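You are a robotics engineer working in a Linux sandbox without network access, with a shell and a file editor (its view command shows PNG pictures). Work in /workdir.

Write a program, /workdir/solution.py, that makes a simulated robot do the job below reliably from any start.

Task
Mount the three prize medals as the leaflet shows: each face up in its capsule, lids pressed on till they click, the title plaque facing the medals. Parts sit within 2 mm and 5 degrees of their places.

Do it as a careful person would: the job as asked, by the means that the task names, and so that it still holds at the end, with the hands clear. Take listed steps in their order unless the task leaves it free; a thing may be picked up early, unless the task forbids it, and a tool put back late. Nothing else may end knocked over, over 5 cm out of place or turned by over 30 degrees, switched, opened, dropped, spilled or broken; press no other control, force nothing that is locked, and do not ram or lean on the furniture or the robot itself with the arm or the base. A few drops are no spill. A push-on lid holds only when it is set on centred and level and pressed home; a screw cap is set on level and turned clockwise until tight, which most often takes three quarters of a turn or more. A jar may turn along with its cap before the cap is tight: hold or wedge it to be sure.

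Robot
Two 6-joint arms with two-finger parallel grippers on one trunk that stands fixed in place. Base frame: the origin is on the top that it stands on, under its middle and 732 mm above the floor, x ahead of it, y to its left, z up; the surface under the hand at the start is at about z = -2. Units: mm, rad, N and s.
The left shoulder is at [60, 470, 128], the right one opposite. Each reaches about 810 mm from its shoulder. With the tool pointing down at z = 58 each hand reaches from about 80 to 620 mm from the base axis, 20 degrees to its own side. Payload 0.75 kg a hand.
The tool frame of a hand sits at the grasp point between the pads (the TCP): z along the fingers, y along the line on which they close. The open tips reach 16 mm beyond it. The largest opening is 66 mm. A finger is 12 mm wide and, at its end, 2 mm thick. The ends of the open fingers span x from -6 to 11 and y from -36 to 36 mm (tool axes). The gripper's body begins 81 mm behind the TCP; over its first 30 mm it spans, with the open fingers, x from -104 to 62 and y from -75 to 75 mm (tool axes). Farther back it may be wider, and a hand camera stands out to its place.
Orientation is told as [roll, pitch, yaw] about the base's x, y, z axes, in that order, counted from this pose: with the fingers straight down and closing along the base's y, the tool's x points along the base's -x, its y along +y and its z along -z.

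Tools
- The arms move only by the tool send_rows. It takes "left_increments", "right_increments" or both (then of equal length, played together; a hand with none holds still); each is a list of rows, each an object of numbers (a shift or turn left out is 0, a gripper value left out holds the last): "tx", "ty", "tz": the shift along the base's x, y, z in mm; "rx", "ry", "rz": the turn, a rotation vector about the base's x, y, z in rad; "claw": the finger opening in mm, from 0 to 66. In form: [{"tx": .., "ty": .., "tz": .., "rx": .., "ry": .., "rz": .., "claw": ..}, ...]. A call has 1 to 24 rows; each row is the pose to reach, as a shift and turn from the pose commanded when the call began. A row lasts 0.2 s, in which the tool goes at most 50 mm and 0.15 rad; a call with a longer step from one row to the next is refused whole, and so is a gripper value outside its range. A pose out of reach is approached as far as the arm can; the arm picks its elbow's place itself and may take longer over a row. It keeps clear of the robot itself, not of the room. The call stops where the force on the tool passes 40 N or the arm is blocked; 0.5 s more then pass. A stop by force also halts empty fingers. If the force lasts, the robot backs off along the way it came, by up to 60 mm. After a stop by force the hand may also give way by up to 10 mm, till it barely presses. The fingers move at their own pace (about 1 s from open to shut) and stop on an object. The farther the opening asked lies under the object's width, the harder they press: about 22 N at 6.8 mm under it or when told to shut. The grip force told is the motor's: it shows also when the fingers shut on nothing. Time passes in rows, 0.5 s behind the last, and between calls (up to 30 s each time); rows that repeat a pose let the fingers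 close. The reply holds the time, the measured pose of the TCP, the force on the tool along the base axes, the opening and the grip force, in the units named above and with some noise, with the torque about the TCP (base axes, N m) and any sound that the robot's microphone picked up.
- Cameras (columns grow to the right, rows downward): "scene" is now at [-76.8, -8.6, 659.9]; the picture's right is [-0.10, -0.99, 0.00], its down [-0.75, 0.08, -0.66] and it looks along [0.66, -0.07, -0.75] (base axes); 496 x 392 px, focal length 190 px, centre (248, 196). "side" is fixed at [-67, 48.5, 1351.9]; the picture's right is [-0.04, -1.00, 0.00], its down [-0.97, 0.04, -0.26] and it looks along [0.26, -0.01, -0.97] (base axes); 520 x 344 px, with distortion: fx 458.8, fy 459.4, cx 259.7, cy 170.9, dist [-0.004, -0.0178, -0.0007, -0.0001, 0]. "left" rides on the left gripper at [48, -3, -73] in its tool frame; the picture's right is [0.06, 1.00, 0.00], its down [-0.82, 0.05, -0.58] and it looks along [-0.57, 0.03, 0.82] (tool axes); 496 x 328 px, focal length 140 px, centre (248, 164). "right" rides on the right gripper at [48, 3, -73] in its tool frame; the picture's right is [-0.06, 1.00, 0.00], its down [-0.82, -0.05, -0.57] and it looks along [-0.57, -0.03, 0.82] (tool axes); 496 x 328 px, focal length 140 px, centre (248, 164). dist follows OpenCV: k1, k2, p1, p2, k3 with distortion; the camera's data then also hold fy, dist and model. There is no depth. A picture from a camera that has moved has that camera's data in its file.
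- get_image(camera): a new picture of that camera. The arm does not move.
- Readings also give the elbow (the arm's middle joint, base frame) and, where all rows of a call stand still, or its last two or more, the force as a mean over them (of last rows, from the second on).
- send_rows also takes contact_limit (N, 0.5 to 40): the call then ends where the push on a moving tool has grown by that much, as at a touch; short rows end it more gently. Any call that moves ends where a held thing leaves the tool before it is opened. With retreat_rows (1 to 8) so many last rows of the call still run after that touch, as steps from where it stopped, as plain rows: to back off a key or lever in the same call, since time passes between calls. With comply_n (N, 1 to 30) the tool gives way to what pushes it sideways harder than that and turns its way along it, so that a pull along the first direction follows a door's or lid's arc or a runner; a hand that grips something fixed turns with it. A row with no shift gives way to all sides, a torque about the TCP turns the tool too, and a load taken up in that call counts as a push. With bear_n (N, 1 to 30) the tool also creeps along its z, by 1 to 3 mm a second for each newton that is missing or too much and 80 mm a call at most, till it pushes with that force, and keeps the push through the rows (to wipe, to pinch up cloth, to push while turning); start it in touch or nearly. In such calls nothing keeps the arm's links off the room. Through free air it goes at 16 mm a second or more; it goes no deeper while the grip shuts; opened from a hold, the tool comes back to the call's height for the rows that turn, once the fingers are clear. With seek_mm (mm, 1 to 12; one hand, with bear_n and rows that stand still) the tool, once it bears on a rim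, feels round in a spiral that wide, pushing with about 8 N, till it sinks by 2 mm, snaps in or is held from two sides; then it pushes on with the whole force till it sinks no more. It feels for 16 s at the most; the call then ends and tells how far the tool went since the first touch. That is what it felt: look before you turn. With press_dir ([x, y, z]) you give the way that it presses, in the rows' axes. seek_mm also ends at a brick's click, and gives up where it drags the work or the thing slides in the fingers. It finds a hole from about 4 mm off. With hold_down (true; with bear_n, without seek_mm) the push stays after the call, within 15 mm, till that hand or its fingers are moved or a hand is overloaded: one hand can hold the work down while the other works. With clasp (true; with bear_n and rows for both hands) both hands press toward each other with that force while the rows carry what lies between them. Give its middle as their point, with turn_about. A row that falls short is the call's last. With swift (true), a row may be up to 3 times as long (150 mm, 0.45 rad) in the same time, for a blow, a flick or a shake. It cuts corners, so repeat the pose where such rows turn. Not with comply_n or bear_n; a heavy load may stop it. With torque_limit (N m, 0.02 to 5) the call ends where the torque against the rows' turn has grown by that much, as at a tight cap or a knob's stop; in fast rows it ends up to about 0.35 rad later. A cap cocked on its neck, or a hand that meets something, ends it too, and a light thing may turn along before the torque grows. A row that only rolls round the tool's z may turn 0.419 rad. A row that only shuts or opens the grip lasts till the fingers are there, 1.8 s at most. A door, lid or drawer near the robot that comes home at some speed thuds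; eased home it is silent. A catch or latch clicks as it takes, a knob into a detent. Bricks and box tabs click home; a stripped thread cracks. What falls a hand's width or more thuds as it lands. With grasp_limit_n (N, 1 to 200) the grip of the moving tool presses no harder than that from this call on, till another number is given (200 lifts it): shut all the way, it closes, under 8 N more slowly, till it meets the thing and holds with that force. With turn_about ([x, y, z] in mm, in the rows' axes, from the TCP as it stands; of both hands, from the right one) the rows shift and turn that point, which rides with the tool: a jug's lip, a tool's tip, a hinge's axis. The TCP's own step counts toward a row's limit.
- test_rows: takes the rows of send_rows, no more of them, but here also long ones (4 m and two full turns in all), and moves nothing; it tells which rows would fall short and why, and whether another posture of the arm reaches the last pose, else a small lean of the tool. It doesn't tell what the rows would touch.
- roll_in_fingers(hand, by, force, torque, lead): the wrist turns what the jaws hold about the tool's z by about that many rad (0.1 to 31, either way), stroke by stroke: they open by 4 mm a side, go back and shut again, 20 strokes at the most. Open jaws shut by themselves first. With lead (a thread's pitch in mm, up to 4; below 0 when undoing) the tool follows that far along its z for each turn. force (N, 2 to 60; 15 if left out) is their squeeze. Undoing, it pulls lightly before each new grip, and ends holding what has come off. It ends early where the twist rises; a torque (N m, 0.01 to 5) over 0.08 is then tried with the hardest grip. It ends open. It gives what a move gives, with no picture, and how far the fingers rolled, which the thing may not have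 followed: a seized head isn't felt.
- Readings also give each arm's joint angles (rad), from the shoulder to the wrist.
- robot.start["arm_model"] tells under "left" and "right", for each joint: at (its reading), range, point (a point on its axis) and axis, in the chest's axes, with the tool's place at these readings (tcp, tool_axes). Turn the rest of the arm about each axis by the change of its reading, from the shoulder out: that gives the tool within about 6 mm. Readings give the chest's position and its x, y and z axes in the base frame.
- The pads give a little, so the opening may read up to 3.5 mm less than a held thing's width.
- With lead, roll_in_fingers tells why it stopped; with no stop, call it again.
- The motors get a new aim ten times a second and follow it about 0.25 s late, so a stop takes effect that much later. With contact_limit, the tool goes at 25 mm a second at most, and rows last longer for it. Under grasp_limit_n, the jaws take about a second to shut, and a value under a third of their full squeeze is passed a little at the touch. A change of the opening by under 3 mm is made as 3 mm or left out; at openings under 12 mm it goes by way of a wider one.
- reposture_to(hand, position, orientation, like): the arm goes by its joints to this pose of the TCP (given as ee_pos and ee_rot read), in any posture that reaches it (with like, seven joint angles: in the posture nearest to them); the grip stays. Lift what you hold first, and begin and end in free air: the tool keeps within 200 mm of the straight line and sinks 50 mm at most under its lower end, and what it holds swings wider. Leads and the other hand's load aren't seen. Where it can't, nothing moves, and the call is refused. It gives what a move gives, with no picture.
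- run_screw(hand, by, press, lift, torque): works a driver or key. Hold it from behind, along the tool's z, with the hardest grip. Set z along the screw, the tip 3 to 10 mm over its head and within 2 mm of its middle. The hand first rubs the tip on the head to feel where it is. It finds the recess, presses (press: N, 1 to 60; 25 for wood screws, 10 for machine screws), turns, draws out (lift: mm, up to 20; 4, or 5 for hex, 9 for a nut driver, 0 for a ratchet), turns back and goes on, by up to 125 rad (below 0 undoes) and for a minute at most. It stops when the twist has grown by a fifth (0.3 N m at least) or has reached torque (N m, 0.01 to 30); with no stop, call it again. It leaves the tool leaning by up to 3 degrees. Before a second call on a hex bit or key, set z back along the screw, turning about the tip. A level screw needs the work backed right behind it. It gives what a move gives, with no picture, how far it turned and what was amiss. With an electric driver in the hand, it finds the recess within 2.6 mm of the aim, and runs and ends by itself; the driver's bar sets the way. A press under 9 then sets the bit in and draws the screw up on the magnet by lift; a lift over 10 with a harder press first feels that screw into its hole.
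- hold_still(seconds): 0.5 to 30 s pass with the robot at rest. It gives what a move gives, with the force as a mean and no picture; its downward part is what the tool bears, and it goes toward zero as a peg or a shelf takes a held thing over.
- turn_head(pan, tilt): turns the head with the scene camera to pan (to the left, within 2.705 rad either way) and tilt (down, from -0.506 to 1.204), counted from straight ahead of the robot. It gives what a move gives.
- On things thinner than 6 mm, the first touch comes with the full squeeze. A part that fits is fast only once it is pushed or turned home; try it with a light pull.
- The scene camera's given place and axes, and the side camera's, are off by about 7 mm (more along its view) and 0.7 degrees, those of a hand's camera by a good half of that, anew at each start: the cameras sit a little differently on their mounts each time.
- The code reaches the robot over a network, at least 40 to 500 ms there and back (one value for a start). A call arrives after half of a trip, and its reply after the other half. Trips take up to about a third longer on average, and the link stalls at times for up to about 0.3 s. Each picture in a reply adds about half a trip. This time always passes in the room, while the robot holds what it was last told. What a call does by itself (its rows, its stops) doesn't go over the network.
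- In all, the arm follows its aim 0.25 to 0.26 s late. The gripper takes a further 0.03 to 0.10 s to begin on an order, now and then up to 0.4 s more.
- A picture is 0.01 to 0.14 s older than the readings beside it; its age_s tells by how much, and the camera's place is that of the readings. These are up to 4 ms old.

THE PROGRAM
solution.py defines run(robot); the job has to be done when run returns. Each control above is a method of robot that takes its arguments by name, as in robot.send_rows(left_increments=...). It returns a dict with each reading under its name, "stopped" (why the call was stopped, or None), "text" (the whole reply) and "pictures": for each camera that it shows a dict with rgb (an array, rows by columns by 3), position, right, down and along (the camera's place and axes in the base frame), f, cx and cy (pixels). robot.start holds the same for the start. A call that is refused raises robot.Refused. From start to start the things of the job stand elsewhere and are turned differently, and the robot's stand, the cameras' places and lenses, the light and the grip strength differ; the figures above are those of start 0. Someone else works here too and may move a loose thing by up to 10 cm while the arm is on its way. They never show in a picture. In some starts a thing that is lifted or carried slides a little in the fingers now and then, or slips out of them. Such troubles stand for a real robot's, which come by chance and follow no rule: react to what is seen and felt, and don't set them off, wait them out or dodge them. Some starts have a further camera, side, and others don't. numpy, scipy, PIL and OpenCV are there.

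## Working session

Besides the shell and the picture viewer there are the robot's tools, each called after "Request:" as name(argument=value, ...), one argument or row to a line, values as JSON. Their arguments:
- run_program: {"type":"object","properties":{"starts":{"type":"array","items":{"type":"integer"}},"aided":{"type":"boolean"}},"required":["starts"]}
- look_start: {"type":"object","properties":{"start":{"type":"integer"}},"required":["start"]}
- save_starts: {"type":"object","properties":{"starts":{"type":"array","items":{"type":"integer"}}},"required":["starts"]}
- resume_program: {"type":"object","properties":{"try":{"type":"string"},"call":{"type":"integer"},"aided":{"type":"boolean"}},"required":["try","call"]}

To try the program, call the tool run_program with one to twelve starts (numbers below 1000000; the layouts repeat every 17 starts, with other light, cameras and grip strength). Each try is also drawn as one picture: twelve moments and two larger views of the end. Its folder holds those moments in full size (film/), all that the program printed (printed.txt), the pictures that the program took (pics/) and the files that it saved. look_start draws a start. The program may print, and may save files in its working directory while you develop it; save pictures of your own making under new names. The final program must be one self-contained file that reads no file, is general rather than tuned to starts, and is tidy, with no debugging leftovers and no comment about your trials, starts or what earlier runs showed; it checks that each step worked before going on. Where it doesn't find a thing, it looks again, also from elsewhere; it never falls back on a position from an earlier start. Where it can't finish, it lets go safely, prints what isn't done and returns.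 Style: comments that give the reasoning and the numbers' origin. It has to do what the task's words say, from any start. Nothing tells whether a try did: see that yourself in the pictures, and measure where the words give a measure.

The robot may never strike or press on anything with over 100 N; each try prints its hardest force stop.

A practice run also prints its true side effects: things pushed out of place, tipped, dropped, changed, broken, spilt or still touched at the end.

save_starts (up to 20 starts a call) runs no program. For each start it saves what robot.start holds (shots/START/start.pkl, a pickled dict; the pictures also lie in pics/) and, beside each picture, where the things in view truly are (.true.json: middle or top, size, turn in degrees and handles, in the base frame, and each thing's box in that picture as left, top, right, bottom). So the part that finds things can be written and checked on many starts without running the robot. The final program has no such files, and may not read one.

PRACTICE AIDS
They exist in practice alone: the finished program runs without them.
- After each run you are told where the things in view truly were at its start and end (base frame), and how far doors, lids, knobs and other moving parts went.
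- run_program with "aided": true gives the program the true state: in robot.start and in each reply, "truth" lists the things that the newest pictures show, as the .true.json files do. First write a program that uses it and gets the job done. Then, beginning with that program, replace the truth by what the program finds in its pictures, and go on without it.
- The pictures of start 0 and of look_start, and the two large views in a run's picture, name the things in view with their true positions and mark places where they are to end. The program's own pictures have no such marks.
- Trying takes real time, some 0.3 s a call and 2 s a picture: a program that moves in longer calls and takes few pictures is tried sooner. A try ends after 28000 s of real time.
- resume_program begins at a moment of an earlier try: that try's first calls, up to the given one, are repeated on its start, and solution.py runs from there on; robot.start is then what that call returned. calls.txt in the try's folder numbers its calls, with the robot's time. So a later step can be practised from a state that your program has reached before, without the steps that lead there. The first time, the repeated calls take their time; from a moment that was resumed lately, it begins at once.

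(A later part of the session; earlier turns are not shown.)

```bash
cd /workdir && cat p4_job.py
```

```text
class Job:
    """The leaflet's steps: cups into the sockets, medals into the cups, lids on, plaque into the slot."""

    # How far the fingertips reach down a part's side. On a medal they must leave
    # enough of its 5 mm free for it to enter the cup before they meet the rim.
    OVERLAP = {"cup": 7.0, "lid": 5.0, "medal": 3.2, "plaque": 12.0}
    SLANT = {"cup": 2.5, "lid": 2.5, "medal": 2.5, "plaque": 3.8}  # mm by which the near edge leads the middle
    CLEAR = {"cup": 1.3, "lid": -1.3, "medal": 1.2, "plaque": 1.8}  # mm by which it keeps off the wall
    GRIP = 12  # N: holds every part, and is gentle on the thin capsules
    TRAVEL_Z = 72.0  # empty fingertips clear the stand's load (48 mm) here
    # What stands round the board, kept clear of with a margin: x and y range, height.
    NEIGHBOURS = (((215, 500, 228, 460), 65), ((300, 500, 228, 460), 110), ((215, 500, -440, -290), 115),
                  ((-50, 130, 490, 700), 160), ((-50, 130, -700, -490), 160))
    PLACES = np.mgrid[-190:240:2.5, -420:420:2.5, 0:1].reshape(3, -1).T

    def __init__(self, robot):
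        self.robot = robot
        self.arms = [Arm(robot, "left"), Arm(robot, "right")]
        self.parts = [Disc(kind, size) for kind in ("cup", "medal", "lid") for size in ("large", "small", "medium")]
        self.parts.append(Plaque())
        self.clicks = 0

    def of_kind(self, kind, part):
        return next(other for other in self.parts if (other.kind, other.size) == (kind, part.size))

    def known(self, *ignored):
        return [part for part in self.parts if part.pose is not None and part not in ignored]

    # ---- Seeing ----

    def look(self, arm):
        view = arm.picture()
        if arm.part:
            arm.part.pose = arm.tool(view.q) @ arm.held
        arm.locate(view, [part.hull(part.pose) for part in self.known()])
        return view

    def calibrate(self):
        """Find the stand, learn each arm's errors from views of it, and find the parts in the same views."""
        for arm in self.arms:
            arm.sync(arm.rest)
            arm.parked = True
        for pan, slope in ((None, None), (0.0, 0.85), (0.2, 0.95), (-0.2, 0.75)):
            if pan is not None:
                self.robot.turn_head(pan=pan, tilt=slope)
            stand, share = find_stand(View(self.robot.get_image(camera="scene")["pictures"]["scene"]))
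            note('stand', share)  #D
            if share > 0.5:
                break
        else:
            raise Trouble("the stand is not to be seen")
        survey = []
        for arm in self.arms:
            arm.base, views = inv(stand), []
            self.call(arm)
            for x, y, z, yaw in ((-45, 190, 170, 0), (30, 110, 90, -0.8), (40, 100, 80, 0.4),
                                 (55, 210, 170, 0), (150, 215, 170, 0)):
                arm.move(hand((x, arm.sign * y, z), arm.sign * yaw), claw=66)
                views.append(arm.picture())
            arm.fit_mount(views)
            for view in views + views[:1]:
                arm.locate(view)
            note(arm.side, arm.state[:6] * 57.3, arm.state[16:19], [v.info for v in views])  #D
            if sum(view.located for view in views) < 3:
                raise Trouble("the hand's camera does not find the stand")
            survey += views
        for v in survey: keep('survey', v)  #D
        self.find(survey)

    def support(self, points):
        """The height of what a part would come to lie on."""
        tops = [np.where(part.distance(points - part.pose[:3, 3]) < 0, part.pose[2, 3] + part.height, TABLE_Z)
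                for part in self.parts if part.seated]
        return np.max(tops + [ground(points)], 0)

    def find(self, views):
        """Give the missing parts their poses. Their rings are much alike, so the best matches choose first."""
        def free(part, places):
            apart = [np.where(places[:, 2] > other.pose[2, 3] + 4, norm(places[:, :2] - other.pose[:2, 3], axis=1),
                              other.distance(apply(inv(other.pose), places))) > 5 for other in self.known(part)]
            return np.all(apart + [np.ones(len(places))], 0)

        candidates = []
        for part in (part for part in self.parts if part.pose is None):
            poses = part.resting(self.PLACES, self.support)
            scores = part.match(views, poses) * free(part, poses[:, :3, 3])
            for _ in range(4):
                guess = poses[scores.argmax()]
                near = sorted((view for view in views if view.sees(view.project(guess[None, :3, 3]))[0]),
                              key=lambda view: norm(view.camera[:3, 3] - guess[:3, 3]))[:3]
                if near:
                    fit = part.fit(near, guess, (4, 4, *part.LOOSE), (3, 2, 2))
                    candidates.append((scores.max() + fit.strength, part, fit))
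                scores[norm(poses[:, :2, 3] - guess[:2, 3], axis=1) < 20] = 0
        # True parts score 0.25 to 0.38, chance matches under 0.18.
        for value, part, fit in sorted(candidates, key=lambda candidate: -candidate[0]):
            if part.pose is None and value > 0.18 and fit.share > 0.4 and free(part, fit.pose[None, :3, 3])[0]:
                part.pose = fit.pose
                note('found', part.name, value, fit.share, *versus(self, part))  #D

    def search(self, part):
        """Look for a missing part from where the hand is, from above, then from lower down and farther out."""
        for spots in ((), ((-45, 190, 170), (55, 210, 170), (150, 215, 170)),
                      ((-90, 120, 120), (20, 80, 120), (130, 100, 120), (150, 280, 130), (40, 300, 130), (-60, 290, 130))):
            views = []
            for arm in sorted(self.arms, key=lambda arm: arm.parked)[:2 if spots else 1]:
                self.call(arm)
                arm.rise(self.TRAVEL_Z)
                for tool in [hand((x, arm.sign * y, z), 0) for x, y, z in spots] or [shifted(arm.tool(), 10 * UP)]:
                    arm.move(tool, claw=66)
                    views.append(self.look(arm))
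                    keep('search', views[-1])  #D
                self.find(views)
                if part.pose is not None:
                    return
        raise Hopeless("it is not to be found")

    def measure(self, part, views, spread, reaches):
        """Refit a part at rest. One that lies flat has the height of what it lies on."""
        fit = part.fit(views, part.pose, (spread, spread, *part.LOOSE), reaches)
        x, y, z = fit.pose[:3, 3]
        support = min((TABLE_Z, 0.0, PEG_Z, FLOOR_Z, FELT_Z), key=lambda height: abs(height - z))
        note('  free fit', fit.pose[:3, 3], tilt(fit.pose) * 57.3, fit.share)  #D
        if tilt(fit.pose) < 0.08 and abs(support - z) < 2.2:
            guess = level((x, y, support), heading(fit.pose))
            fit = part.fit(views, guess, (1.5, 1.5, 0.3, 0.003, 0.003, part.LOOSE[3]), (2, 2))
        note('  measure', fit.share, fit.hits, *versus(self, part, fit.pose), views[-1].info)  #D
        keep('measure', views[-1], rim(part, fit.pose, views[-1]), name=part.name, fit=fit.pose)  #D
        if fit.share < 0.4:
            part.pose = None
            raise Trouble("it is not where it was")
        part.pose = fit.pose

    def check_hold(self, arm):
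        """The pads give, so a held part reads up to 3.5 mm narrower than it is."""
        if not arm.part.width - 3.6 < arm.width < arm.part.width + 1.5:
            raise Trouble("it is not in the fingers")

    def measure_held(self, arm):
        """Refit the part in the fingers. It can slide along the pads, and pivot between them when touched."""
        self.check_hold(arm)
        part, view = arm.part, self.look(arm)
        if part.kind == "lid":  # the cup's rim shows through it and looks like its own
            cup = self.of_kind("cup", part)
            view.hide(view.project(cup.hull(cup.pose)), 1)
        pivot = UP * (part.height - self.OVERLAP[part.kind] / 2)
        firm, loose = (1.5, 0.3, 0.7, 0.004, 0.008, 0.004), (4, 0.3, 2.5, 0.006, 0.15, 0.004)
        fits = [part.fit([view], view.tool @ arm.held, sigma, reaches, arm.grip_yaw, pivot)
                for sigma, reaches in ((firm, (3, 2, 2)), (loose, (4, 3, 2, 2)), (loose, (10, 6, 3, 2, 2)))]
        fit = max(fits, key=lambda fit: fit.share + 0.08 * (fit is fits[0]))
        before = arm.held  #D
        if fit.share > 0.5:
            arm.held = inv(view.tool) @ fit.pose
        part.pose = view.tool @ arm.held
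        note('  held', arm.held[:3, 3], 'd', gap(before, arm.held)[[0, 2, 4]] * (1, 1, 57.3), *[f.share for f in fits], *versus(self, part), view.info)  #D
        keep('held', view, rim(part, part.pose, view))  #D

    # ---- Planning ----

    def relief(self, points, ignored):
        """The height of whatever lies under the points, with 5 mm of room round the parts."""
        heights = [ground(points)] + [np.where(inside(box, points), top, TABLE_Z) for box, top in self.NEIGHBOURS]
        # The leaflet's foot is 185 mm behind the stand at the nearest; it leans back by 20 degrees.
        heights.append(np.where(abs(points[:, 1] + 30) < 255, (points[:, 0] - 185) / 0.364 + TABLE_Z, TABLE_Z))
        for part in self.known(*ignored):
            beside = part.distance(apply(inv(part.pose), np.c_[points[:, :2], np.full(len(points), part.pose[2, 3])]))
            room = 5 if isinstance(part, Disc) else 12  # the plaque stands between blocks
            heights.append(np.where(beside < room, part.hull(part.pose)[:, 2].max(), TABLE_Z))
        return np.max(heights, 0)

    def effort(self, arm, tool, opening, ignored):
        """How awkward a pose of the hand is; 1 is as bad as one more handing over."""
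        try:
            q = arm.joints(tool)
        except Trouble:
            return np.inf
        fingers = [(x, side * (opening / 2 + y), z) for side in (1, -1) for x, y, z in
                   ((-2, 0, 15.5), (9, 0, 15.5), (3, 5, 15.5), (-11, 2, -10), (14, 14, -10), (0, 25, -40))]
        body = [(x, side * y, -75) for side in (1, -1) for x, y in ((-110, 28), (68, 22), (28, 80), (-28, 80))]
        points = apply(tool, fingers + body)
        clash = max((self.relief(points, ignored) + 1 - points[:, 2]).max(), 0)
        # With the elbow straighter than 0.85 rad the tool comes to rest millimetres off.
        stretch = max(1.3 - q[2], 0) / 0.45
        return stretch ** 2 + min(clash, 3) + clash / 10 + (tilt(tool @ pose(DOWN)) / 0.6) ** 2 + (q[5] / 2.5) ** 2

    def opening(self, part):
        return min(66.0, max(part.width + 14, 30.0))

    def grasp(self, part, yaw, lean):
        """The tool's pose in the part's frame."""
        return hand((0, 0, part.height - self.OVERLAP[part.kind]), yaw, lean)

    def seat(self, part):
        """Where a part belongs, and the height at which it enters there."""
        if part.kind == "plaque":
            return np.r_[SLOT, FLOOR_Z], SLOT_Z
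        if part.kind == "cup":
            return np.r_[SOCKETS[part.size], FLOOR_Z], FELT_Z
        cup = self.of_kind("cup", part)
        return np.r_[cup.pose[:2, 3], FLOOR_Z + FOAM], FLOOR_Z + cup.height

    def entry(self, part, yaw, spin):
        """The part's pose as it meets its seat, and the way to slide it then.

        The parts have only 0.6 mm to spare all round, less than the arm's scatter. So
        the edge nearest the robot goes in first, well clear of the wall, and is slid
        to the wall before the rest follows. A lid's edge is outside its cup's wall.
        """
        seat, mouth = self.seat(part)
        ahead = turn((spin + yaw) * UP)[:, 0]
        clear = ahead * self.CLEAR[part.kind]
        rotation = turn(np.cross(ahead, UP) * self.SLANT[part.kind] / part.radius) @ turn(spin * UP)
        return pose(rotation, np.r_[seat[:2], mouth + self.SLANT[part.kind]] + clear), -2 * clear

    def best_spin(self, arm, part, grasp, yaw):
        """The effort of setting a part into its seat, and its turn there. Medals and plaque keep theirs."""
        facing = arm.bearing(self.seat(part)[0]) - yaw
        spins = [0.0] if part.kind in ("medal", "plaque") else facing + np.array([0, -0.5, 0.5])
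        ignored = [other for other in self.parts if other.size == part.size]
        return min((self.effort(arm, shifted(self.entry(part, yaw, spin)[0], -5 * UP) @ grasp, part.width + 6, ignored),
                    spin) for spin in spins)

    def plan(self, part):
        """Choose arm, yaw and lean of the grasp, and whether the part goes straight to its seat."""
        options = []
        detour = {"cup": 1.0, "lid": 1.0, "medal": 4.0, "plaque": np.inf}[part.kind]
        if tilt(part.pose) < 0.05 and norm(part.pose[:2, 3] - (-128, 0)) < 110:
            detour += 3  # it lies where both arms reach it already
        for arm in self.arms:
            bearing = arm.bearing(part.pose[:3, 3]) - heading(part.pose)
            yaws = bearing + np.arange(-7, 8) * 0.25 if isinstance(part, Disc) else [-arm.sign * np.pi / 2]
            for lean in (-0.25, 0.0, 0.12, 0.25, 0.37) + (-0.5, 0.6, 0.8) * bool(tilt(part.pose) > 0.2):
                onward = None
                for yaw in yaws:
                    grasp = self.grasp(part, yaw, lean)
                    cost = self.effort(arm, part.pose @ grasp, self.opening(part), [part])
                    if cost == np.inf:
                        continue
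                    if onward is None or part.kind == "medal":
                        onward = self.best_spin(arm, part, grasp, yaw)[0]
                    options += [(cost + onward + (lean / 0.45) ** 2, arm, yaw, lean, True),
                                (cost + detour + 0.2 + (lean / 0.9) ** 2, arm, yaw, lean, False)]
        for cost, arm, yaw, lean, direct in sorted(options, key=lambda option: option[0]):
            if cost < 12 and arm.keeps_clear(part.pose @ self.grasp(part, yaw, lean)):
                note('PLAN', part.name, cost, arm.side, 'yaw', (yaw + heading(part.pose)) * 57.3, 'lean', lean, 'direct', direct)  #D
                return arm, yaw, lean, direct
        raise Hopeless("neither hand can take it")

    # ---- Handling ----

    def call(self, arm):
        """Only one arm is over the board at a time."""
        for other in self.arms:
            if other is not arm:
                other.park()

    def pick(self, arm, part, yaw, lean):
        grasp, planned = self.grasp(part, yaw, lean), part.pose
        self.call(arm)
        arm.rise(self.TRAVEL_Z)
        target = part.pose @ grasp
        arm.move(shifted(target, (self.TRAVEL_Z - apply(target, TIPS)[2]) * UP), claw=66)
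        first = self.look(arm)
        self.measure(part, [first], 4, (8, 4, 2, 2))
        over = self.OVERLAP[part.kind] + 4  # the tips are 4 mm over the part here
        arm.move(shifted(part.pose @ grasp, (over + 8) * UP), claw=self.opening(part), speed=22)
        arm.trim[:] = 0
        arm.settle(shifted(part.pose @ grasp, over * UP), 8, 1.0)
        self.measure(part, [first, self.look(arm)] if tilt(part.pose) > 0.05 else [self.look(arm)], 2, (4, 2, 2))
        change = gap(planned, part.pose)
        if norm(change[:3]) > 12 or norm(change[3:]) > 0.25:
            raise Trouble("it lies otherwise than planned")
        depth = 0.6 if part.kind == "medal" else 1.2
        for attempt in range(8):
            arm.settle(part.pose @ grasp, over + 4, 0.6)
            view = self.look(arm)
            fit = part.fit([view], part.pose, (1.5, 1.5, 0.3, 0.005, 0.005, part.LOOSE[3] / 3), (3, 2, 2))
            if fit.share < 0.4:
                raise Trouble("it does not show between the fingers")
            part.pose = fit.pose
            error = apply(inv(part.pose) @ view.tool, TIPS) - apply(grasp, TIPS)
            note('  pre', fit.x[:3], fit.share, 'err', error, 'miss', arm.miss * 1e3, 'trim', arm.trim * 1e3)  #D
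            keep('pre', view, rim(part, part.pose, view))  #D
            slack = 1 + attempt / 6
            if abs(error[2]) < depth * slack and norm(error[:2]) < 1.5 * slack:
                break
        else:
            raise Trouble("the hand does not come to rest round it")
        arm.part, arm.held, arm.grip_yaw = part, inv(grasp), yaw
        arm.grip(0, self.GRIP)
        note('  grip', arm.width, 'jump', gap(view.tool, arm.tool())[:3])  #D
        free = gap(arm.held, inv(arm.tool()) @ part.pose) * (1, 0, 1, 0, 1, 0)  # the pads set the other three
        arm.held = pose(turn(free[3:]) @ arm.held[:3, :3], arm.held[:3, 3] + free[:3])
        self.check_hold(arm)
        arm.move(shifted(arm.tool(), 25 * UP), speed=12)
        self.measure_held(arm)

    def carry(self, arm, target):
        """To 14 mm over the target, and no higher on the way than needed: a part that slips falls less far."""
        part, start = arm.part, arm.tool()
        hulls = [part.hull(tool @ arm.held) for tool in (start, target)]
        sweep = np.vstack([hulls[0] + (hulls[1] - hulls[0]) * share for share in np.linspace(0, 1, 60)])
        height = self.relief(sweep, [part]).max() + 12
        lifts = [max(height - hull[:, 2].min(), least) for hull, least in zip(hulls, (0, 14))]
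        arm.move(shifted(start, lifts[0] * UP), shifted(target, lifts[1] * UP), shifted(target, 14 * UP), speed=24)
        self.measure_held(arm)

    def release(self, arm):
        """Open a little, with the weight off the tips, and leave straight up."""
        part = arm.part
        arm.grip(min(66, part.width + 6), ease=0.5)
        arm.part = None
        for each in self.arms:
            each.allow_shift()
        arm.move(shifted(arm.tool(), 14 * UP), speed=8)
        arm.move(shifted(arm.tool(), max(self.TRAVEL_Z - apply(arm.tool(), TIPS)[2], 15) * UP), claw=66)

    def put_down(self, arm):
        """Lay the part on the table before the board, where both arms reach it."""
        part = arm.part
        other = self.arms[arm is self.arms[0]]
        axis = arm.held[:3, 2]
        lean = np.clip(np.arctan2(-axis[0], -axis[2]), -0.15, 0.45)
        options = []
        for y in range(-100, 101, 25):
            place = np.array([-128.0, y, TABLE_Z])
            if self.relief(place + np.vstack([ring(12) * r for r in (10, 28, 44)]), [part]).max() > TABLE_Z:
                continue
            tool = hand(place + UP * part.height, arm.bearing(place), lean)
            onward = self.effort(other, hand(place + UP * part.height, other.bearing(place), 0.1), 66, [part])
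            options.append((self.effort(arm, tool, 66, [part]) + min(onward, 5) + abs(y) / 1000, tool))
        if not options:
            raise Trouble("there is no room to put it down")
        target = min(options, key=lambda option: option[0])[1]

        def clearance(tool):
            return part.hull(tool @ arm.held)[:, 2].min() - TABLE_Z

        self.carry(arm, shifted(target, -clearance(target) * UP))
        arm.move(shifted(target, (4 - clearance(target)) * UP), speed=12)
        self.measure_held(arm)
        arm.sink(clearance(arm.tool()) + 1.5)
        placed = arm.tool() @ arm.held
        self.release(arm)
        part.pose = level(np.r_[placed[:2, 3], TABLE_Z], heading(placed))
        self.measure(part, [self.look(arm)], 4, (8, 4, 2, 2))

    def hover(self, arm, goal, held, height, limits=(0.8, 0.8, 0.06, 9)):
        """Bring a pose that rides on the hand to rest over the goal, so that sinking takes it there.

        limits are the errors in x, y, lean and yaw that will do. Returns the way left down.
        """
        arm.trim[:] = 0
        for attempt in range(9):
            line = arm.sink_line(goal[:3, 3])
            arm.settle(shifted(goal, -height * line) @ inv(held), 8, max(0.8 / (attempt + 1), 0.25))
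            view = self.look(arm)
            error = gap(goal, view.tool @ held)
            left = error[2]
            error[:3] += line * left
            if arm.part: keep('hover', view, rim(arm.part, view.tool @ held, view)); note('  hover', error[:2], left, error[3:] * 57.3, *versus(self, arm.part, view.tool @ held), view.info)  #D
            if norm(error[[0, 1, 3, 4, 5]] / np.repeat(limits, (1, 1, 2, 1))) < 1 + attempt / 10 and abs(left - height) < 3:
                return left
        raise Trouble("the hand does not come to rest over the seat")

    def insert(self, arm):
        """Set the held part into its seat and let go of it."""
        part = arm.part
        seat, mouth = self.seat(part)
        spin = self.best_spin(arm, part, inv(arm.held), arm.grip_yaw)[1]
        goal, slide = self.entry(part, arm.grip_yaw, spin)
        # The plaque is measured beside the slot, which has its colour. Across the slot, no slant helps it.
        beside, limits = ((25, 0, 0), (0.35, 1.2, 0.03, 0.009)) if part.kind == "plaque" else (0, (0.8, 0.8, 0.06, 9))
        # What the pictures cannot tell is tried out: each new attempt aims a little to another side.
        for aside, back in ((0, 0), (0.6, 0), (-0.6, 0), (0, -0.4), (0, 0.4), (1.2, 0), (-1.2, 0)):
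            self.carry(arm, shifted(goal, beside) @ inv(arm.held))
            arm.move(shifted(goal, 12 * UP) @ inv(arm.held), speed=15)
            aim = shifted(goal, aside * np.cross(UP, unit(slide)) + back * slide)
            left = self.hover(arm, aim, arm.held, 3, limits)
            if part.kind == "medal":  # it drops the last bit, for the tips must stay off the rim
                arm.sink(min(left + 4.5, arm.tips_z() - mouth - 0.4))
                arm.slide(slide)
                expected = mouth + 1.5
            else:
                arm.sink(left + self.SLANT[part.kind] + 0.5)
                note('  bite', (arm.tool() @ arm.held)[:3, 3] - goal[:3, 3], 'F', arm.force)  #D
                arm.slide(slide)
                note('  slid', (arm.tool() @ arm.held)[:3, 3] - goal[:3, 3], 'of', slide, 'F', arm.force)  #D
                arm.sink(mouth - seat[2] + 4)
                expected = seat[2] + 0.35 * (mouth - seat[2])  # with one edge caught it gets half way
            self.check_hold(arm)
            view = self.look(arm)
            part.pose = view.tool @ arm.held
            note('  sunk', part.pose[:3, 3] - seat, 'tips', arm.tips_z(), 'F', arm.force, *versus(self, part)); keep('sunk', view, rim(part, part.pose, view))  #D
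            if part.pose[2, 3] < expected:
                self.release(arm)
                part.pose, part.fell = level(seat, spin), True
                return
            arm.move(shifted(arm.tool(), 12 * UP), speed=8)
        raise Trouble("it does not go into its seat")

    def bring(self, point, opening, yaw=None, twist=0.0):
        """Set empty fingertips on a point with the arm that finds it easiest. Returns arm and way left down."""
        options = []
        for arm, lean in itertools.product(self.arms, (0, 0.12, 0.25)):
            tool = hand(point, arm.bearing(point) + arm.sign * twist if yaw is None else yaw, lean)
            options.append((self.effort(arm, shifted(tool, 3 * UP), opening, self.parts) + arm.parked, arm, tool))
        _, arm, tool = min(options, key=lambda option: option[0])
        self.call(arm)
        far = norm(gap(arm.tool(), tool)[:2]) > 25
        if far:
            arm.rise(self.TRAVEL_Z)
        arm.move(*[shifted(tool, (self.TRAVEL_Z - point[2]) * UP)] * int(far), shifted(tool, 18 * UP), claw=opening)
        return arm, self.hover(arm, tool @ pose(position=TIPS), pose(position=TIPS), 8, (1.5, 1.5, 9, 9))

    def feel(self, part):
        """Touch the middle of a part's seat from above. Returns the arm, and by how much the top is too high."""
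        top = self.seat(part)[0] + part.height * UP
        arm, left = self.bring(top, 14, 0.0 if part.kind == "plaque" else None)
        arm.sink(left + 5)
        self.look(arm)
        note('  touch', arm.tips_z() - top[2], 'F', arm.force, *versus(self, part))  #D
        return arm, arm.tips_z() - top[2]

    def coax(self, medal):
        """Close the fingers just over the rim, one way and across, so that a medal caught on it drops in."""
        seat, mouth = self.seat(medal)
        for twist in (np.pi / 2, 0):
            arm, left = self.bring(np.r_[seat[:2], mouth + 1.8], 66, twist=twist)
            arm.sink(left)
            arm.grip(medal.width - 1, 5)
            arm.grip(66)
            arm.rise(50)

    def press(self, arm, lid):
        """Press on the lid under the fingertips, harder and harder, till it clicks."""
        touch = arm.q
        for force in range(6, 40, 4):
            if self.clicked(lid) or norm(arm.force) > 32:  # the robot itself stops at 40 N
                break
            arm.push(touch, force)
            note('  press', force, arm.force)  #D
        arm.push(touch, 0)
        for each in self.arms:
            each.allow_shift()

    def clicked(self, lid):
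        return sum(arm.clicks for arm in self.arms) > self.clicks

    def sits(self, part):
        """Whether a part sits in its seat, a lid with its click. Caught on the rim it is 2.5 mm too high."""
        seat = self.seat(part)[0]
        if part.kind == "cup":
            arm = min(self.arms, key=lambda arm: arm.parked)
            arm.rise(self.TRAVEL_Z)
            view = self.look(arm)
            fit = part.fit([view], level(seat), (1.5, 1.5, *part.LOOSE), (4, 2, 2))
            note('  verify', fit.share, fit.x[:3], *versus(self, part, fit.pose), view.info)  #D
            keep('verify', view, rim(part, fit.pose, view))  #D
            part.pose = part.fit([view], level(seat), (0.6, 0.6, 0.3, 0.002, 0.002, 0.001), (2, 2)).pose
            return fit.share > 0.6 and tilt(fit.pose) < 0.07 and norm(fit.x[:3]) < 2.5
        part.pose = level(seat)
        for attempt in range(3):  # the outlines of the others merge with their seats', so they are felt for
            arm, excess = self.feel(part)
            if part.kind == "lid" and abs(excess + 0.7) < 2.2:  # the click takes it down by 1.4 mm
                self.press(arm, part)
            arm.rise(arm.tips_z() + 18, 10)
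            if self.clicked(part) if part.kind == "lid" else abs(excess) < 1.7:
                if part.kind == 'lid': arm.move(shifted(arm.tool(), -5 * UP), claw=66); v = self.look(arm); keep('face', v, name=part.size + ' medal'); note('  after', *versus(self, part), *versus(self, self.of_kind('medal', part)), 'board', arm.state[16:18], arm.state[18] * 57.3)  #D
                return True
            if excess < -3:
                break
            if part.kind == "medal" and attempt < 2:
                self.coax(part)
        if part.kind == "lid" and abs(excess + 0.7) < 2.2:
            raise Hopeless("it does not click")
        return False

    def recover(self):
        """Take command again after a stop. Returns the arm that still holds a part, if one does."""
        for arm in self.arms:
            arm.regain()
            if arm.part:
                part, arm.part.pose = arm.part, arm.tool() @ arm.held
                try:
                    self.check_hold(arm)
                    return arm
                except Trouble:
                    arm.part, part.fell = None, True
                    arm.rise(self.TRAVEL_Z)
                    arm.grip(66)
        return None

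    def mount(self, part):
        """Whatever goes wrong, the next round starts from where the part then is."""
        self.clicks = sum(arm.clicks for arm in self.arms)
        for _ in range(16):
            try:
                arm = self.recover()
                if arm:
                    self.insert(arm)
                elif part.pose is None:
                    self.search(part)
                    part.fell = False
                elif norm(part.pose[:2, 3] - self.seat(part)[0][:2]) < 12 and part.fell:
                    part.seated = self.sits(part)
                    if part.seated:
                        return
                    part.pose = None
                elif part.fell:
                    part.pose = None
                else:
                    arm, yaw, lean, direct = self.plan(part)
                    self.pick(arm, part, yaw, lean)
                    if not direct:
                        self.put_down(arm)
            except (Trouble, self.robot.Refused) as trouble:
                note('TROUBLE', part.name, repr(trouble))  #D
                continue
        raise Hopeless("every try has failed")

    def let_go(self):
        """Empty the hands safely."""
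        for _ in range(3):
            try:
                arm = self.recover()
                if arm:
                    self.put_down(arm)
                return
            except (Trouble, self.robot.Refused):
                continue


def run(robot):
    job = Job(robot)
    robot.job = job  #D
    try:
        job.calibrate()
        for part in job.parts:
            if all(other.seated for other in job.parts[:job.parts.index(part)] if other.size == part.size):
                try:
                    job.mount(part)
                except Hopeless as reason:
                    note('HOPELESS', part.name, repr(reason))  #D
                    print(f"{part.name}: {reason}")
                    job.let_go()
        for arm in job.arms:
            arm.park()
    except (Trouble, robot.Refused) as trouble:
        print("Stopped:", trouble)
    missing = [part.name for part in job.parts if not part.seated]
    print("Not done: " + ", ".join(missing) if missing else "All three medals and the plaque are mounted.")
```

```bash
cd /workdir && cat rec.py dev.py sh.py nt.sh res.py mk.sh ed.py t.py; ls runs; ls runs/019_start0 | head -30
```

```text
import pickle, traceback, time
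NOTES = []
class Rec:
    def __init__(s, robot):
        s._r = robot; s.start = robot.start; s.Refused = robot.Refused; s.calls = []; s.truth = {}; s.tn = {}; s.S = None; s.job = None
        s._t(robot.start)
    def _t(s, r):
        for t in r.get('truth') or []: s.truth[t['name']] = t; s.tn[t['name']] = len(s.calls)
    def __getattr__(s, n):
        def f(**k):
            r = getattr(s._r, n)(**k); s.calls.append((n, k, {a: b for a, b in r.items() if a != 'pictures'})); s._t(r)
            if r.get('heard') or r.get('stopped'): note('   !!', n, r.get('heard'), r.get('stopped'))
            if 'out of reach' in r.get('text', '') and n != 'test_rows': note('   !!', [l[:200] for l in r['text'].split('\n') if 'out of reach' in l])
            return r
        return f
REC = [None]
def note(*a):
    np.set_printoptions(precision=1, suppress=True, linewidth=250)
    with open('notes.txt', 'a') as f: print(len(REC[0].calls), *['%.2f' % x if isinstance(x, float) else x for x in a], file=f)
def keep(tag, view, *sets, **k):
    d = dict(view.__dict__, rgb=cv2.imencode('.png', view.rgb.astype(np.uint8))[1], clear=cv2.imencode('.png', view.clear)[1])
    R = REC[0]; J = R.job
    NOTES.append(dict(tag=tag, n=len(R.calls), view=d, sets=[view.project(s) for s in sets], truth=dict(R.truth), S=R.S,
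                      poses={p.name: p.pose for p in J.parts}, held=[(a.part.name, a.held.copy(), a.grip_yaw) for a in J.arms if a.part], **k))
def rim(part, placed, view):
    return apply(placed, part.outline(apply(inv(placed), view.camera[:3, 3]))[:, :3])
def tname(p):
    return 'title plaque' if p.kind == 'plaque' else dict(small='bronze', medium='silver', large='gold')[p.size] + ' prize medal' if p.kind == 'medal' else f'{p.size} capsule {p.kind}'
def versus(job, part, placed=None):
    R = REC[0]; T = R.truth; placed = part.pose if placed is None else placed
    out = ['at', placed[:3, 3], 't%.1f' % (tilt(placed) * 57.3)]
    if R.S is None and all(k + ' prize medal' in T for k in ('gold', 'silver', 'bronze')):
        m = np.array([T[k + ' prize medal']['centre'] for k in ('gold', 'silver', 'bronze')]); d = m[1] - m[0]
        Q = turn([0, 0, (np.arctan2(d[1], d[0]) - np.pi / 2 + np.radians(T['gold prize medal']['yaw'] + 90)) / 2]); R.S = pose(Q, m.mean(0) - Q @ [110, 5 / 3, 11.4]); R.yaw0 = T['gold prize medal']['yaw']
    t = T.get(tname(part))
    if t and R.S is not None:
        out += ['TRUE' if R.tn[tname(part)] == len(R.calls) else 'old', apply(inv(R.S), t['centre']) - placed[:3, 2] * part.height / 2, 't%d' % t['tilt']] + (['y%d' % (t['yaw'] - R.yaw0)] if part.kind in ('medal', 'plaque') else [])
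    return out
_run = run
def run(robot):
    REC[0] = R = Rec(robot); t0 = time.time()
    try: _run(R)
    except Exception: note(traceback.format_exc()); print(traceback.format_exc()[-600:])
    note('END real', time.time() - t0, 'cpu', time.process_time())
    pickle.dump(dict(start=robot.start, calls=R.calls), open('log.pkl', 'wb'))
    for i in range(0, len(NOTES), 60): pickle.dump(NOTES[i:i + 60], open('views%02d.pkl' % (i // 60), 'wb'))
import pickle,glob,sys
for f in ('p1_geom.py','p2_vision.py'): exec(open(f).read())
from mont import mont
from scipy.optimize import least_squares
np.set_printoptions(precision=2,suppress=True,linewidth=170)
TAB=pickle.load(open('tab.pkl','rb'))
def rpose(r,h): return pose(Rotation.from_euler('xyz',r[h+'_ee_rot']).as_matrix()@DOWN,r[h+'_ee_pos'])
def layout(f): return TAB[int(f.split('start')[1].split('/')[0])%17]
def standpose(T):
    m=np.array([T[k+' prize medal']['centre'] for k in('gold','silver','bronze')]); p=np.array(T['title plaque']['centre'])
    yaw=np.radians(T['title plaque']['yaw']+90); R=turn([0,0,yaw])
    return pose(R,m.mean(0)-R@[110,5/3,11.4])
def draw(view,sets,box=None,k=3):
    im=view.rgb.astype(np.uint8); x0,y0,x1,y1=box or (0,0,496,328)
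    im=cv2.warpAffine(im,np.array([[k,0,(-x0+.5)*k-.5],[0,k,(-y0+.5)*k-.5]],float),(int((x1-x0)*k),int((y1-y0)*k)),flags=cv2.INTER_CUBIC)
    for uv,c in zip(sets,[(255,255,0),(0,255,255),(255,0,255),(255,0,0)]*9):
        for u in uv:
            if abs(u).max()<2e3: cv2.circle(im,tuple(np.round(((u-[x0,y0]+.5)*k-.5)*16).astype(int).tolist()),14,c,-1,cv2.LINE_AA,4)
    return im
exec(open('p3_arm.py').read())
class Fake:
    def __init__(s,start): s.start=start
def loadcal():
    O={}
    for k,V in pickle.load(open('cal.pkl','rb')).items():
        O[k]=[]
        for d in V:
            v=View.__new__(View); v.__dict__.update(d); v.rgb=v.rgb.astype(np.float32); O[k].append(v)
    return O
def crop(v,p,sets=(),half=42,size=380):
    u=v.project(np.array(p,float)); return draw(v,sets,(u[0]-half,u[1]-half,u[0]+half,u[1]+half),size/2/half)[:size-1,:size-1]
def rect(v,o,a,b,na,nb,k=8,grid=10):
    A,B=np.meshgrid(np.arange(na*k)/k,np.arange(nb*k)/k); P=np.array(o)+A[...,None]*np.array(a)+B[...,None]*np.array(b)
    return np.clip(v.sample(v.project(P),order=cv2.INTER_CUBIC),0,255)
def load(run):
    f=sorted(glob.glob('runs/%s/log.pkl'%run) or glob.glob('runs/%s*/log.pkl'%run))[-1]; d=pickle.load(open(f,'rb'))
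    d['notes']=sum((pickle.load(open(g,'rb')) for g in sorted(glob.glob(f[:-7]+'views*.pkl'))),[])
    for n in d['notes']:
        v=View.__new__(View); v.__dict__.update(n['view']); v.rgb=cv2.imdecode(v.rgb,-1).astype(np.float32); v.clear=cv2.imdecode(v.clear,-1); n['v']=v
    return d
def note(*a): print(*['%.2f' % x if isinstance(x, float) else x for x in a])
def keep(*a,**k): pass
def rim(part, placed, view): return apply(placed, part.outline(apply(inv(placed), view.camera[:3, 3]))[:, :3])
def versus(job,part,placed=None): return [(part.pose if placed is None else placed)[:3,3]]
exec(open('p4_job.py').read())
def tname(p): return 'title plaque' if p.kind=='plaque' else dict(small='bronze',medium='silver',large='gold')[p.size]+' prize medal' if p.kind=='medal' else f'{p.size} capsule {p.kind}'
def mkpart(name): return Plaque() if 'plaque' in name else Disc(*name.split()[::-1])
def true_pos(n,part,P): return apply(inv(n['S']),n['truth'][tname(part)]['centre'])-P[:3,2]*part.height/2
# python3 sh.py RUN tagfilter [n0 n1 [box [scale]]] : montage of kept views
exec(open('dev.py').read())
d=load(sys.argv[1]); ims=[]
N=[n for n in d['notes'] if sys.argv[2]=='.' or any(t in n['tag'] for t in sys.argv[2].split(','))]
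if len(sys.argv)>3: N=[n for n in N if int(sys.argv[3])<=n['n']<=int(sys.argv[4])]
box=eval(sys.argv[5]) if len(sys.argv)>5 else (168,70,328,200); k=400/(box[2]-box[0])*(float(sys.argv[6]) if len(sys.argv)>6 else 1)
for n in N[:12]:
    im=draw(n['v'],n['sets'],box,k); cv2.putText(im,'%d %s'%(n['n'],n['tag']),(20,12),0,.4,(255,255,255)); ims.append(im)
mont(ims,'v/a.png',min(len(ims),max(1,int(1610/ims[0].shape[1]))),1)
# condensed notes: ./nt.sh 017_start0 [from to]
awk -v a=${2:-0} -v b=${3:-99999} '$1>=a && $1<=b' runs/$1/notes.txt | grep -vE "${4:-free fit|found|  held|  pre |mount|  measure|hover|bite|slid|press|grip}" | sed -E 's/\[\(.*//; s/ +/ /g; s/\[ /[/g' | cut -c1-150
# python3 res.py RUN : end state per start, from the logged truth (aided runs)
import sys,glob,pickle,numpy as np
for f in sorted(glob.glob('runs/%s_*/log.pkl'%sys.argv[1]),key=lambda f:int(f.split('start')[1].split('/')[0])):
    d=pickle.load(open(f,'rb')); T={}; T0={}
    for r in [d['start']]+[c[2] for c in d['calls']]:
        for t in r.get('truth') or []: T[t['name']]=t; T0.setdefault(t['name'],t)
    N=open(f[:-7]+'notes.txt').read().split('\n'); o=[f.split('/')[1][4:],'%dc'%len(d['calls'])]
    if T:
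        y0=T0['title plaque']['yaw']; z0=T0['gold prize medal']['centre'][2]-11.4
        for s,m in (('large','gold'),('small','bronze'),('medium','silver')):
            c,me,l=T[s+' capsule cup'],T[m+' prize medal'],T[s+' capsule lid']
            o.append('%s z%.0f/%.0f/%.0f t%d/%d/%d y%+d |'%(s[0],c['centre'][2]-z0-8.5,me['centre'][2]-z0-2.4,l['centre'][2]-z0-4.5,c['tilt'],me['tilt'],l['tilt'],(me['yaw']-y0+180)%360-180))
        p=T['title plaque']; o.append('P z%.0f t%d y%+d'%(p['centre'][2]-z0-16,p['tilt'],p['yaw']-y0))
    print(*o)
    for l in N:
        if 'TROUBLE' in l or 'HOPELESS' in l or 'Error' in l: print('      ',l.replace("Trouble('",'').replace('the arm stopped: stopped in ','')[:100])
cat p1_geom.py p2_vision.py p3_arm.py p4_job.py "$@" rec.py > solution.py
def sub(f,a,b,n=1):
    s=open(f).read(); assert s.count(a)==n,(f,a,s.count(a)); open(f,'w').write(s.replace(a,b))
def between(f,a,b,new):
    s=open(f).read(); i=s.index(a); j=s.index(b,i); open(f,'w').write(s[:i]+new+s[j:])
P1,P2,P3,P4='p1_geom.py','p2_vision.py','p3_arm.py','p4_job.py'
exec(open('dev.py').read())
import time
def tn(p): return 'title plaque' if p.kind=='plaque' else dict(small='bronze',medium='silver',large='gold')[p.size]+' prize medal' if p.kind=='medal' else f'{p.size} capsule {p.kind}'
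_note=note; Arm.keeps_clear=lambda s,t:True
for L in (map(int,sys.argv[1:]) if sys.argv[1:] else range(17)):
    s=pickle.load(open('shots/%d/start.pkl'%L,'rb')); J=Job(Fake(s)); T=TAB[L]; Si=inv(standpose(T)); note=lambda *a:None
    for a in J.arms: a.base=Si
    for p in J.parts:
        t=T[tn(p)]; c=apply(Si,t['centre']); P=level(c-UP*p.height/2)
        if t['tilt']>3:
            q=c*[1,1,0]; w=unit(q-np.array([np.clip(q[0],-60,150),np.clip(q[1],-290,290),0])); R=turn(np.cross(UP,w)*np.radians(t['tilt'])); P=pose(R,c-R[:,2]*p.height/2)
        p.pose=P
    o=[]; t0=time.time()
    for p in J.parts:
        for k in range(3):
            got=[]; note=lambda *a:got.append(a)
            try: arm,yaw,lean,direct=J.plan(p)
            except Hopeless as e: o.append('FAIL '+p.name); break
            g=got[0]; o.append('%s%s:%s%.0f/%.0f%s(%.1f)'%(p.size[0],p.kind[0],arm.side[0].upper(),wrap(g[5]/57.3)*57.3,lean*57.3,'' if direct else '>',g[2]))
            if direct: p.pose=level(J.seat(p)[0]); break
            p.pose=level((-128,0,TABLE_Z))
    print(L,' '.join(o),'%.0fs'%(time.time()-t0))
003_start0
004_start1
006_start0
006_start3
007_start0
007_start3
008_start1
009_start1
009_start15
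009_start9
010_start1
011_start0
012_start0
013_start0
014_start0
015_start0
016_start0
017_start0
017_start1
018_start1
019_start0
019_start1
019_start2
019_start3
calls.txt
film
film.png
log.pkl
notes.txt
pics
printed.txt
solution.py
views00.pkl
views01.pkl
views02.pkl
```

```bash
cd /workdir && awk '$1>=395' runs/019_start0/notes.txt | sed -E 's/\[\(.*//; s/ +/ /g; s/\[ /[/g' | cut -c1-170 | uniq | head -70
```

```text
395 held [4.5 -0.1 15.6] d [-0.2 0.2 0.5] 0.85 0.83 0.83 at [-84.9 -176. 17.8] t26.8 TRUE [-84.9 -176.7 17.4] t27 
398 held [4.8 -0.1 15.8] d [0.3 0.2 0.1] 0.95 0.95 0.95 at [-12.8 -77.9 45.9] t4.6 TRUE [-12.6 -78.1 45.9] t4 
401 hover [0.5 2.4] 0.40 [-0.7 0.2 -0.1] at [-10.8 -76.3 35.9] t4.9 TRUE [-10.8 -75.9 35.9] t5 
403 hover [0.1 -0.7] 3.05 [-0.4 -0.1 -0.2] at [-11.1 -78.9 38.5] t5.3 TRUE [-11.4 -79. 37.9] t5 
404 bite [-0.3 -1.3 -3.6] F [-0.4 -2.3 1.8]
405 slid [0.3 1.9 -3.3] of [0.9 2.5 0. ] F [0. -0.4 2.3]
407 sunk [-0.4 0. -0.5] tips 26.43 F [-1.9 -5.9 8.3] at [-11.3 -77.5 27.2] t5.0 TRUE [-11.6 -78. 27.9] t0
416 touch -0.47 F [-1.2 -4.2 8.1] at [-10.9 -77.5 27.7] t0.0 TRUE [-10.7 -78.3 27.9] t1
417 !! send_rows snap None
417 press 6 [-2.6 -5.2 12.9]
421 after at [-10.9 -77.5 27.7] t0.0 TRUE [-10.8 -77.3 26.9] t0 at [-10.9 -77.5 27.7] t0.0 TRUE [-10.8 -77.3 27.9] t0 y0 board [0.5 0.4] 0.04
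421 PLAN title plaque 0.33 left yaw -90.63 lean 0.00 direct True
425 free fit [132.3 213.4 -0.3] 0.43 0.67
425 measure 0.60 49 at [132.7 213.5 -0. ] t0.1 TRUE [132.7 215.2 0.4] t0 y0 
428 free fit [133.2 213.3 -0. ] 0.65 0.67
428 measure 0.66 54 at [133.1 213.4 -0. ] t0.1 TRUE [132.7 215.2 0.4] t0 y0 
430 pre [1. -0.2 -0. ] 0.57 err [-1.3 -0.2 0.1] miss [-1.8 2.9 -4.2 0.7 1.8 -2.5] trim [-0.2 4. -2.3 0.2 -0.6 2.7]
432 grip 3.50 jump [-0.9 0.8 -0.5]
434 held [2.5 -0.4 35.4] d [-0.1 0.3 -0.3] 0.52 0.60 0.40 at [130.8 213.8 22.5] t0.2 TRUE [132.5 216.1 22.4] t0 y0 
436 held [-1.9 0.1 37.1] d [-4.5 1.7 -9.7] 0.73 0.91 0.75 at [64.9 -3.8 43. ] t14.5 TRUE [65.5 -2. 43.9] t5 y0 
439 hover [-0.6 -0.4] 3.13 [-0.1 0.1 0. ] at [38.5 -2.6 32.9] t5.0 TRUE [38.3 -0.1 33.5] t5 y1 
441 hover [1.5 0.7] 3.28 [-0. -0.1 0.1] at [40.6 -1.6 33.1] t4.9 TRUE [40.2 1.1 33.5] t5 y1 
443 hover [0.7 -0.1] 4.15 [0.1 -0.2 -0.4] at [39.9 -2.5 34. ] t4.8 TRUE [39.4 -0. 34.5] t5 y0 
445 hover [0.2 0.4] 2.56 [0. -0.1 0. ] at [39.3 -1.8 32.4] t4.9 TRUE [39.2 1. 33.5] t5 y1 
446 bite [-0.7 0.9 -4.3] F [-0.2 1.8 0.9]
447 slid [-0.3 7.3 -6.2] of [-0. 3.6 -0. ] F [-3.3 9.2 -2.8]
449 sunk [-0.1 5.7 4.5] tips 42.13 F [-4.9 9.4 6.7] at [38.7 5.7 20.5] t2.2 TRUE [38.4 7.7 21.4] t7 y1
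452 held [-1.8 0.8 37.2] d [0.1 0.2 -0. ] 0.51 0.55 0.58 at [63.7 -1.9 46.6] t5.0 TRUE [62.5 0.3 47.5] t4 y1 
455 hover [0.2 0.3] 3.44 [-0.1 0.1 -0.2] at [38.7 -2. 33.2] t5.0 TRUE [38.3 -0.1 34.5] t5 y1 
456 bite [-1.5 2.5 -3.4] F [-4.6 10.5 1.4]
457 slid [-2.5 6.4 -4.8] of [-0. 3.6 -0. ] F [-5.2 8.6 0.1]
459 sunk [-1.6 4. 8.1] tips 45.61 F [-0.3 2.2 11.5] at [37.2 4. 24.1] t2.9 TRUE [36.6 5.3 26.4] t2 y1
462 held [-4.5 1.2 39.1] d [-2.7 1.9 -11.4] 0.57 0.72 0.74 at [64.5 -5.5 45.5] t16.5 TRUE [62.9 -4.8 50.1] t2 y2 
465 hover [-0.7 0.8] -1.95 [0.4 0.5 -0.2] at [38.6 -0.7 27.9] t4.6 TRUE [37.3 -1.1 32.5] t10 y1 
467 hover [-0.3 -0.4] 3.71 [0. 0.1 -0.1] at [39.5 -2.7 33.5] t4.9 TRUE [38.5 -2.1 38.5] t9 y1 
468 bite [-0.6 -0.9 1.8] F [4.9 -9.7 0.2]
469 slid [0.9 3.2 2.4] of [-0. 3.6 -0. ] F [4.8 -9.5 0.1]
471 sunk [0.3 3.5 7.4] tips 47.02 F [4.4 -6.9 1.9] at [39.1 3.5 23.4] t2.9 TRUE [37.9 3.4 28.4] t11 y2
472 TROUBLE title plaque Trouble('out of reach')
472 HOPELESS title plaque Hopeless('every try has failed')
474 held [-5.7 1.5 40.1] d [-1.2 1. -5.6] 0.66 0.70 0.75 at [-124.1 -5.9 8.9] t18.8 TRUE [-125.3 -6.7 14.3] t1 y16 
476 held [-5.4 1.7 41.9] d [0.3 1.8 1.6] 0.64 0.61 0.73 at [-124.4 -4.9 2.3] t17.3 TRUE [-125.3 -6.3 9.1] t1 y16 
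482 free fit [-126.8 -4.5 -14.1] 0.40 0.74
482 measure 0.73 60 at [-126.8 -4.5 -14. ] t0.1 TRUE [-127.1 -2.9 -13.6] t0 y16 
483 END real 818.47 cpu 34.98
```

```bash
cd /workdir && grep -n "PLAN title" runs/019_start1/notes.txt; awk '$1>=425 && $1<=500' runs/019_start1/notes.txt | sed -E 's/\[\(.*//; s/ +/ /g; s/\[ /[/g' | cut -c1-170 | uniq | head -70
```

```text
192:396 PLAN title plaque 1.04 left yaw -89.96 lean 0.12 direct True
214:459 PLAN title plaque 4.82 right yaw 89.66 lean 0.00 direct True
224:481 PLAN title plaque 4.83 right yaw 90.04 lean 0.00 direct True
235:505 PLAN title plaque 4.82 right yaw 89.97 lean 0.00 direct True
247:531 PLAN title plaque 4.81 right yaw 91.11 lean 0.00 direct True
252:541 PLAN title plaque 4.81 right yaw 90.62 lean 0.00 direct True
425 bite [-1.7 2.5 -4.2] F [-3.1 6.6 1.4]
426 slid [-2. 6.6 -6.3] of [-0. 3.6 -0. ] F [-4.7 8.9 -0.3]
428 sunk [-0.1 3.7 2.9] tips 40.46 F [-2.3 2.6 6.1] at [38.7 3.7 18.9] t3.0 TRUE [38.5 13.8 22.4] t8 y1
438 touch 5.23 F [-0.3 -4.1 13.2] at [38.8 0. 16. ] t0.0 TRUE [38.6 13.6 22.4] t8 y1
444 touch 5.45 F [-1.5 -5.5 11.2] at [38.8 0. 16. ] t0.0 TRUE [38.6 13.6 22.4] t8 y1
450 touch 5.23 F [-0.1 -2. 13. ] at [38.8 0. 16. ] t0.0 TRUE [38.6 13.6 22.4] t8 y1
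459 found title plaque 0.20 0.71 at [-47.9 -70.1 0. ] t1.1 TRUE [38.9 13.6 22.4] t8 y1
459 PLAN title plaque 4.82 right yaw 89.66 lean 0.00 direct True
461 free fit [-48.2 -70.7 -0. ] 1.34 0.68
461 measure 0.71 58 at [-48.4 -70.7 -0. ] t0.1 TRUE [38.6 13.6 22.4] t8 y1 
464 free fit [-48.6 -70.4 -0. ] 0.66 0.73
464 measure 0.62 51 at [-48.4 -70.4 0. ] t0.0 TRUE [38.6 13.6 22.4] t8 y1 
466 pre [-0.1 0.1 -0. ] 0.73 err [-0.3 2.8 13.9] miss [-6.2 33.9 6.5 2.7 -15.2 -18.7] trim [-3.1 17.5 7.8 -1.9 -10.6 -7.4]
468 pre [0.1 0.2 -0. ] 0.60 err [-1.3 0.8 1.3] miss [-7. 2.8 1.3 3.5 -0.9 -0.9] trim [-7.3 19.2 8.6 0.2 -11.1 -7.9]
470 grip 0.00 jump [-0. 1. 0.1]
470 TROUBLE title plaque Trouble('it is not in the fingers')
481 found title plaque 0.21 0.77 at [-47.9 -69.3 -0. ] t1.0 TRUE [38.8 13.6 22.4] t8 y1
481 PLAN title plaque 4.83 right yaw 90.04 lean 0.00 direct True
483 free fit [-48.1 -70.7 -0. ] 1.00 0.64
483 measure 0.76 62 at [-48.3 -70.6 -0. ] t0.1 TRUE [38.6 13.6 22.4] t8 y1 
486 free fit [-48.3 -70.7 -0. ] 0.36 0.63
486 measure 0.61 50 at [-48.3 -70.7 -0.1] t0.1 TRUE [38.6 13.6 22.4] t8 y1 
488 pre [-0.1 0.3 -0.1] 0.74 err [-1.6 0.1 1.8] miss [-4.8 2.5 2.3 -2.4 -4.1 -1.3] trim [-4.4 1.6 -2.2 -0.9 7.2 0.6]
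490 pre [0.1 0.2 -0.1] 0.72 err [-1.2 0.3 1.8] miss [-4.5 1. 6.2 -0.7 -10.1 -3.5] trim [-7.1 2.2 1.6 -1.3 1.2 -1.4]
492 pre [0.1 -0. 0. ] 0.70 err [-0.5 1. 1.5] miss [-3.8 3.2 1.9 1.1 -1.6 -2. ] trim [-9.3 4.2 2.7 -0.6 0.2 -2.6]
494 grip 0.00 jump [0.5 0.4 0.6]
494 TROUBLE title plaque Trouble('it is not in the fingers')
```

```bash
cd /workdir && awk '$1>=396 && $1<=428' runs/019_start1/notes.txt | sed -E 's/\[\(.*//; s/ +/ /g; s/\[ /[/g' | cut -c1-170 | uniq | head -70; python3 sh.py 019_start0 measure,pre,held,hover,sunk 425 452 "(128,40,368,240)" 1
```

```text
396 after at [-10.4 -78.7 27.7] t0.0 TRUE [-10.3 -79.1 26.9] t0 at [-10.4 -78.7 27.7] t0.0 TRUE [-11.3 -79.1 27.9] t0 y3 board [-0. -0.9] -0.00
396 PLAN title plaque 1.04 left yaw -89.96 lean 0.12 direct True
400 free fit [131.8 208.8 -0.1] 0.47 0.56
400 measure 0.55 45 at [131.7 208.8 -0. ] t0.1 TRUE [131.9 214.9 0.4] t0 y0 
403 free fit [131.5 209.7 -0.1] 0.19 0.48
403 measure 0.46 38 at [131.6 209.7 -0. ] t0.0 TRUE [131.8 214.9 0.4] t0 y0 
405 pre [-0.2 0.2 -0.1] 0.45 err [1.1 -0. 0.2] miss [-1.3 -0.5 0.1 6.4 2.7 -5.6] trim [-1.1 0.7 1.4 2.1 -1.1 -4.7]
407 grip 3.60 jump [-0.8 0.4 -0.4]
409 held [3.3 0.1 38.4] d [-1.9 3.2 3.6] 0.79 0.86 0.88 at [130.6 209.2 20. ] t3.9 TRUE [131.9 216.9 23.4] t0 y0 
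411 held [3.3 -0. 38.6] d [-0. 0.2 -0. ] 0.78 0.62 0.69 at [64.9 1.1 43. ] t4.6 TRUE [64.7 9.2 45.5] t8 y0 
414 hover [-2.1 0.2] 1.50 [0.2 0.3 -0. ] at [36.8 -1.8 31.3] t4.7 TRUE [37.7 5.3 33.5] t8 y0 
416 hover [1. 0.3] 4.20 [-0.1 0. -0. ] at [40.1 -2.1 34. ] t5.0 TRUE [40.8 5.3 36.5] t9 y0 
418 hover [0.5 0.6] 3.11 [0. -0.3 -0.1] at [39.5 -1.7 32.9] t4.9 TRUE [39.9 5.3 34.5] t9 y0 
420 hover [0.7 0.4] 2.96 [-0. -0.2 -0.1] at [39.8 -1.8 32.8] t4.9 TRUE [39.9 5.3 34.5] t9 y0 
422 hover [1.4 0.3] 5.13 [-0.1 -0.2 -0. ] at [40.5 -2.2 34.9] t5.0 TRUE [40.8 5.3 36.5] t9 y0 
424 hover [-0.5 0.5] 1.77 [0.1 0.1 -0. ] at [38.5 -1.6 31.6] t4.8 TRUE [38.7 6.3 33.5] t9 y0 
425 bite [-1.7 2.5 -4.2] F [-3.1 6.6 1.4]
426 slid [-2. 6.6 -6.3] of [-0. 3.6 -0. ] F [-4.7 8.9 -0.3]
428 sunk [-0.1 3.7 2.9] tips 40.46 F [-2.3 2.6 6.1] at [38.7 3.7 18.9] t3.0 TRUE [38.5 13.8 22.4] t8 y1
```

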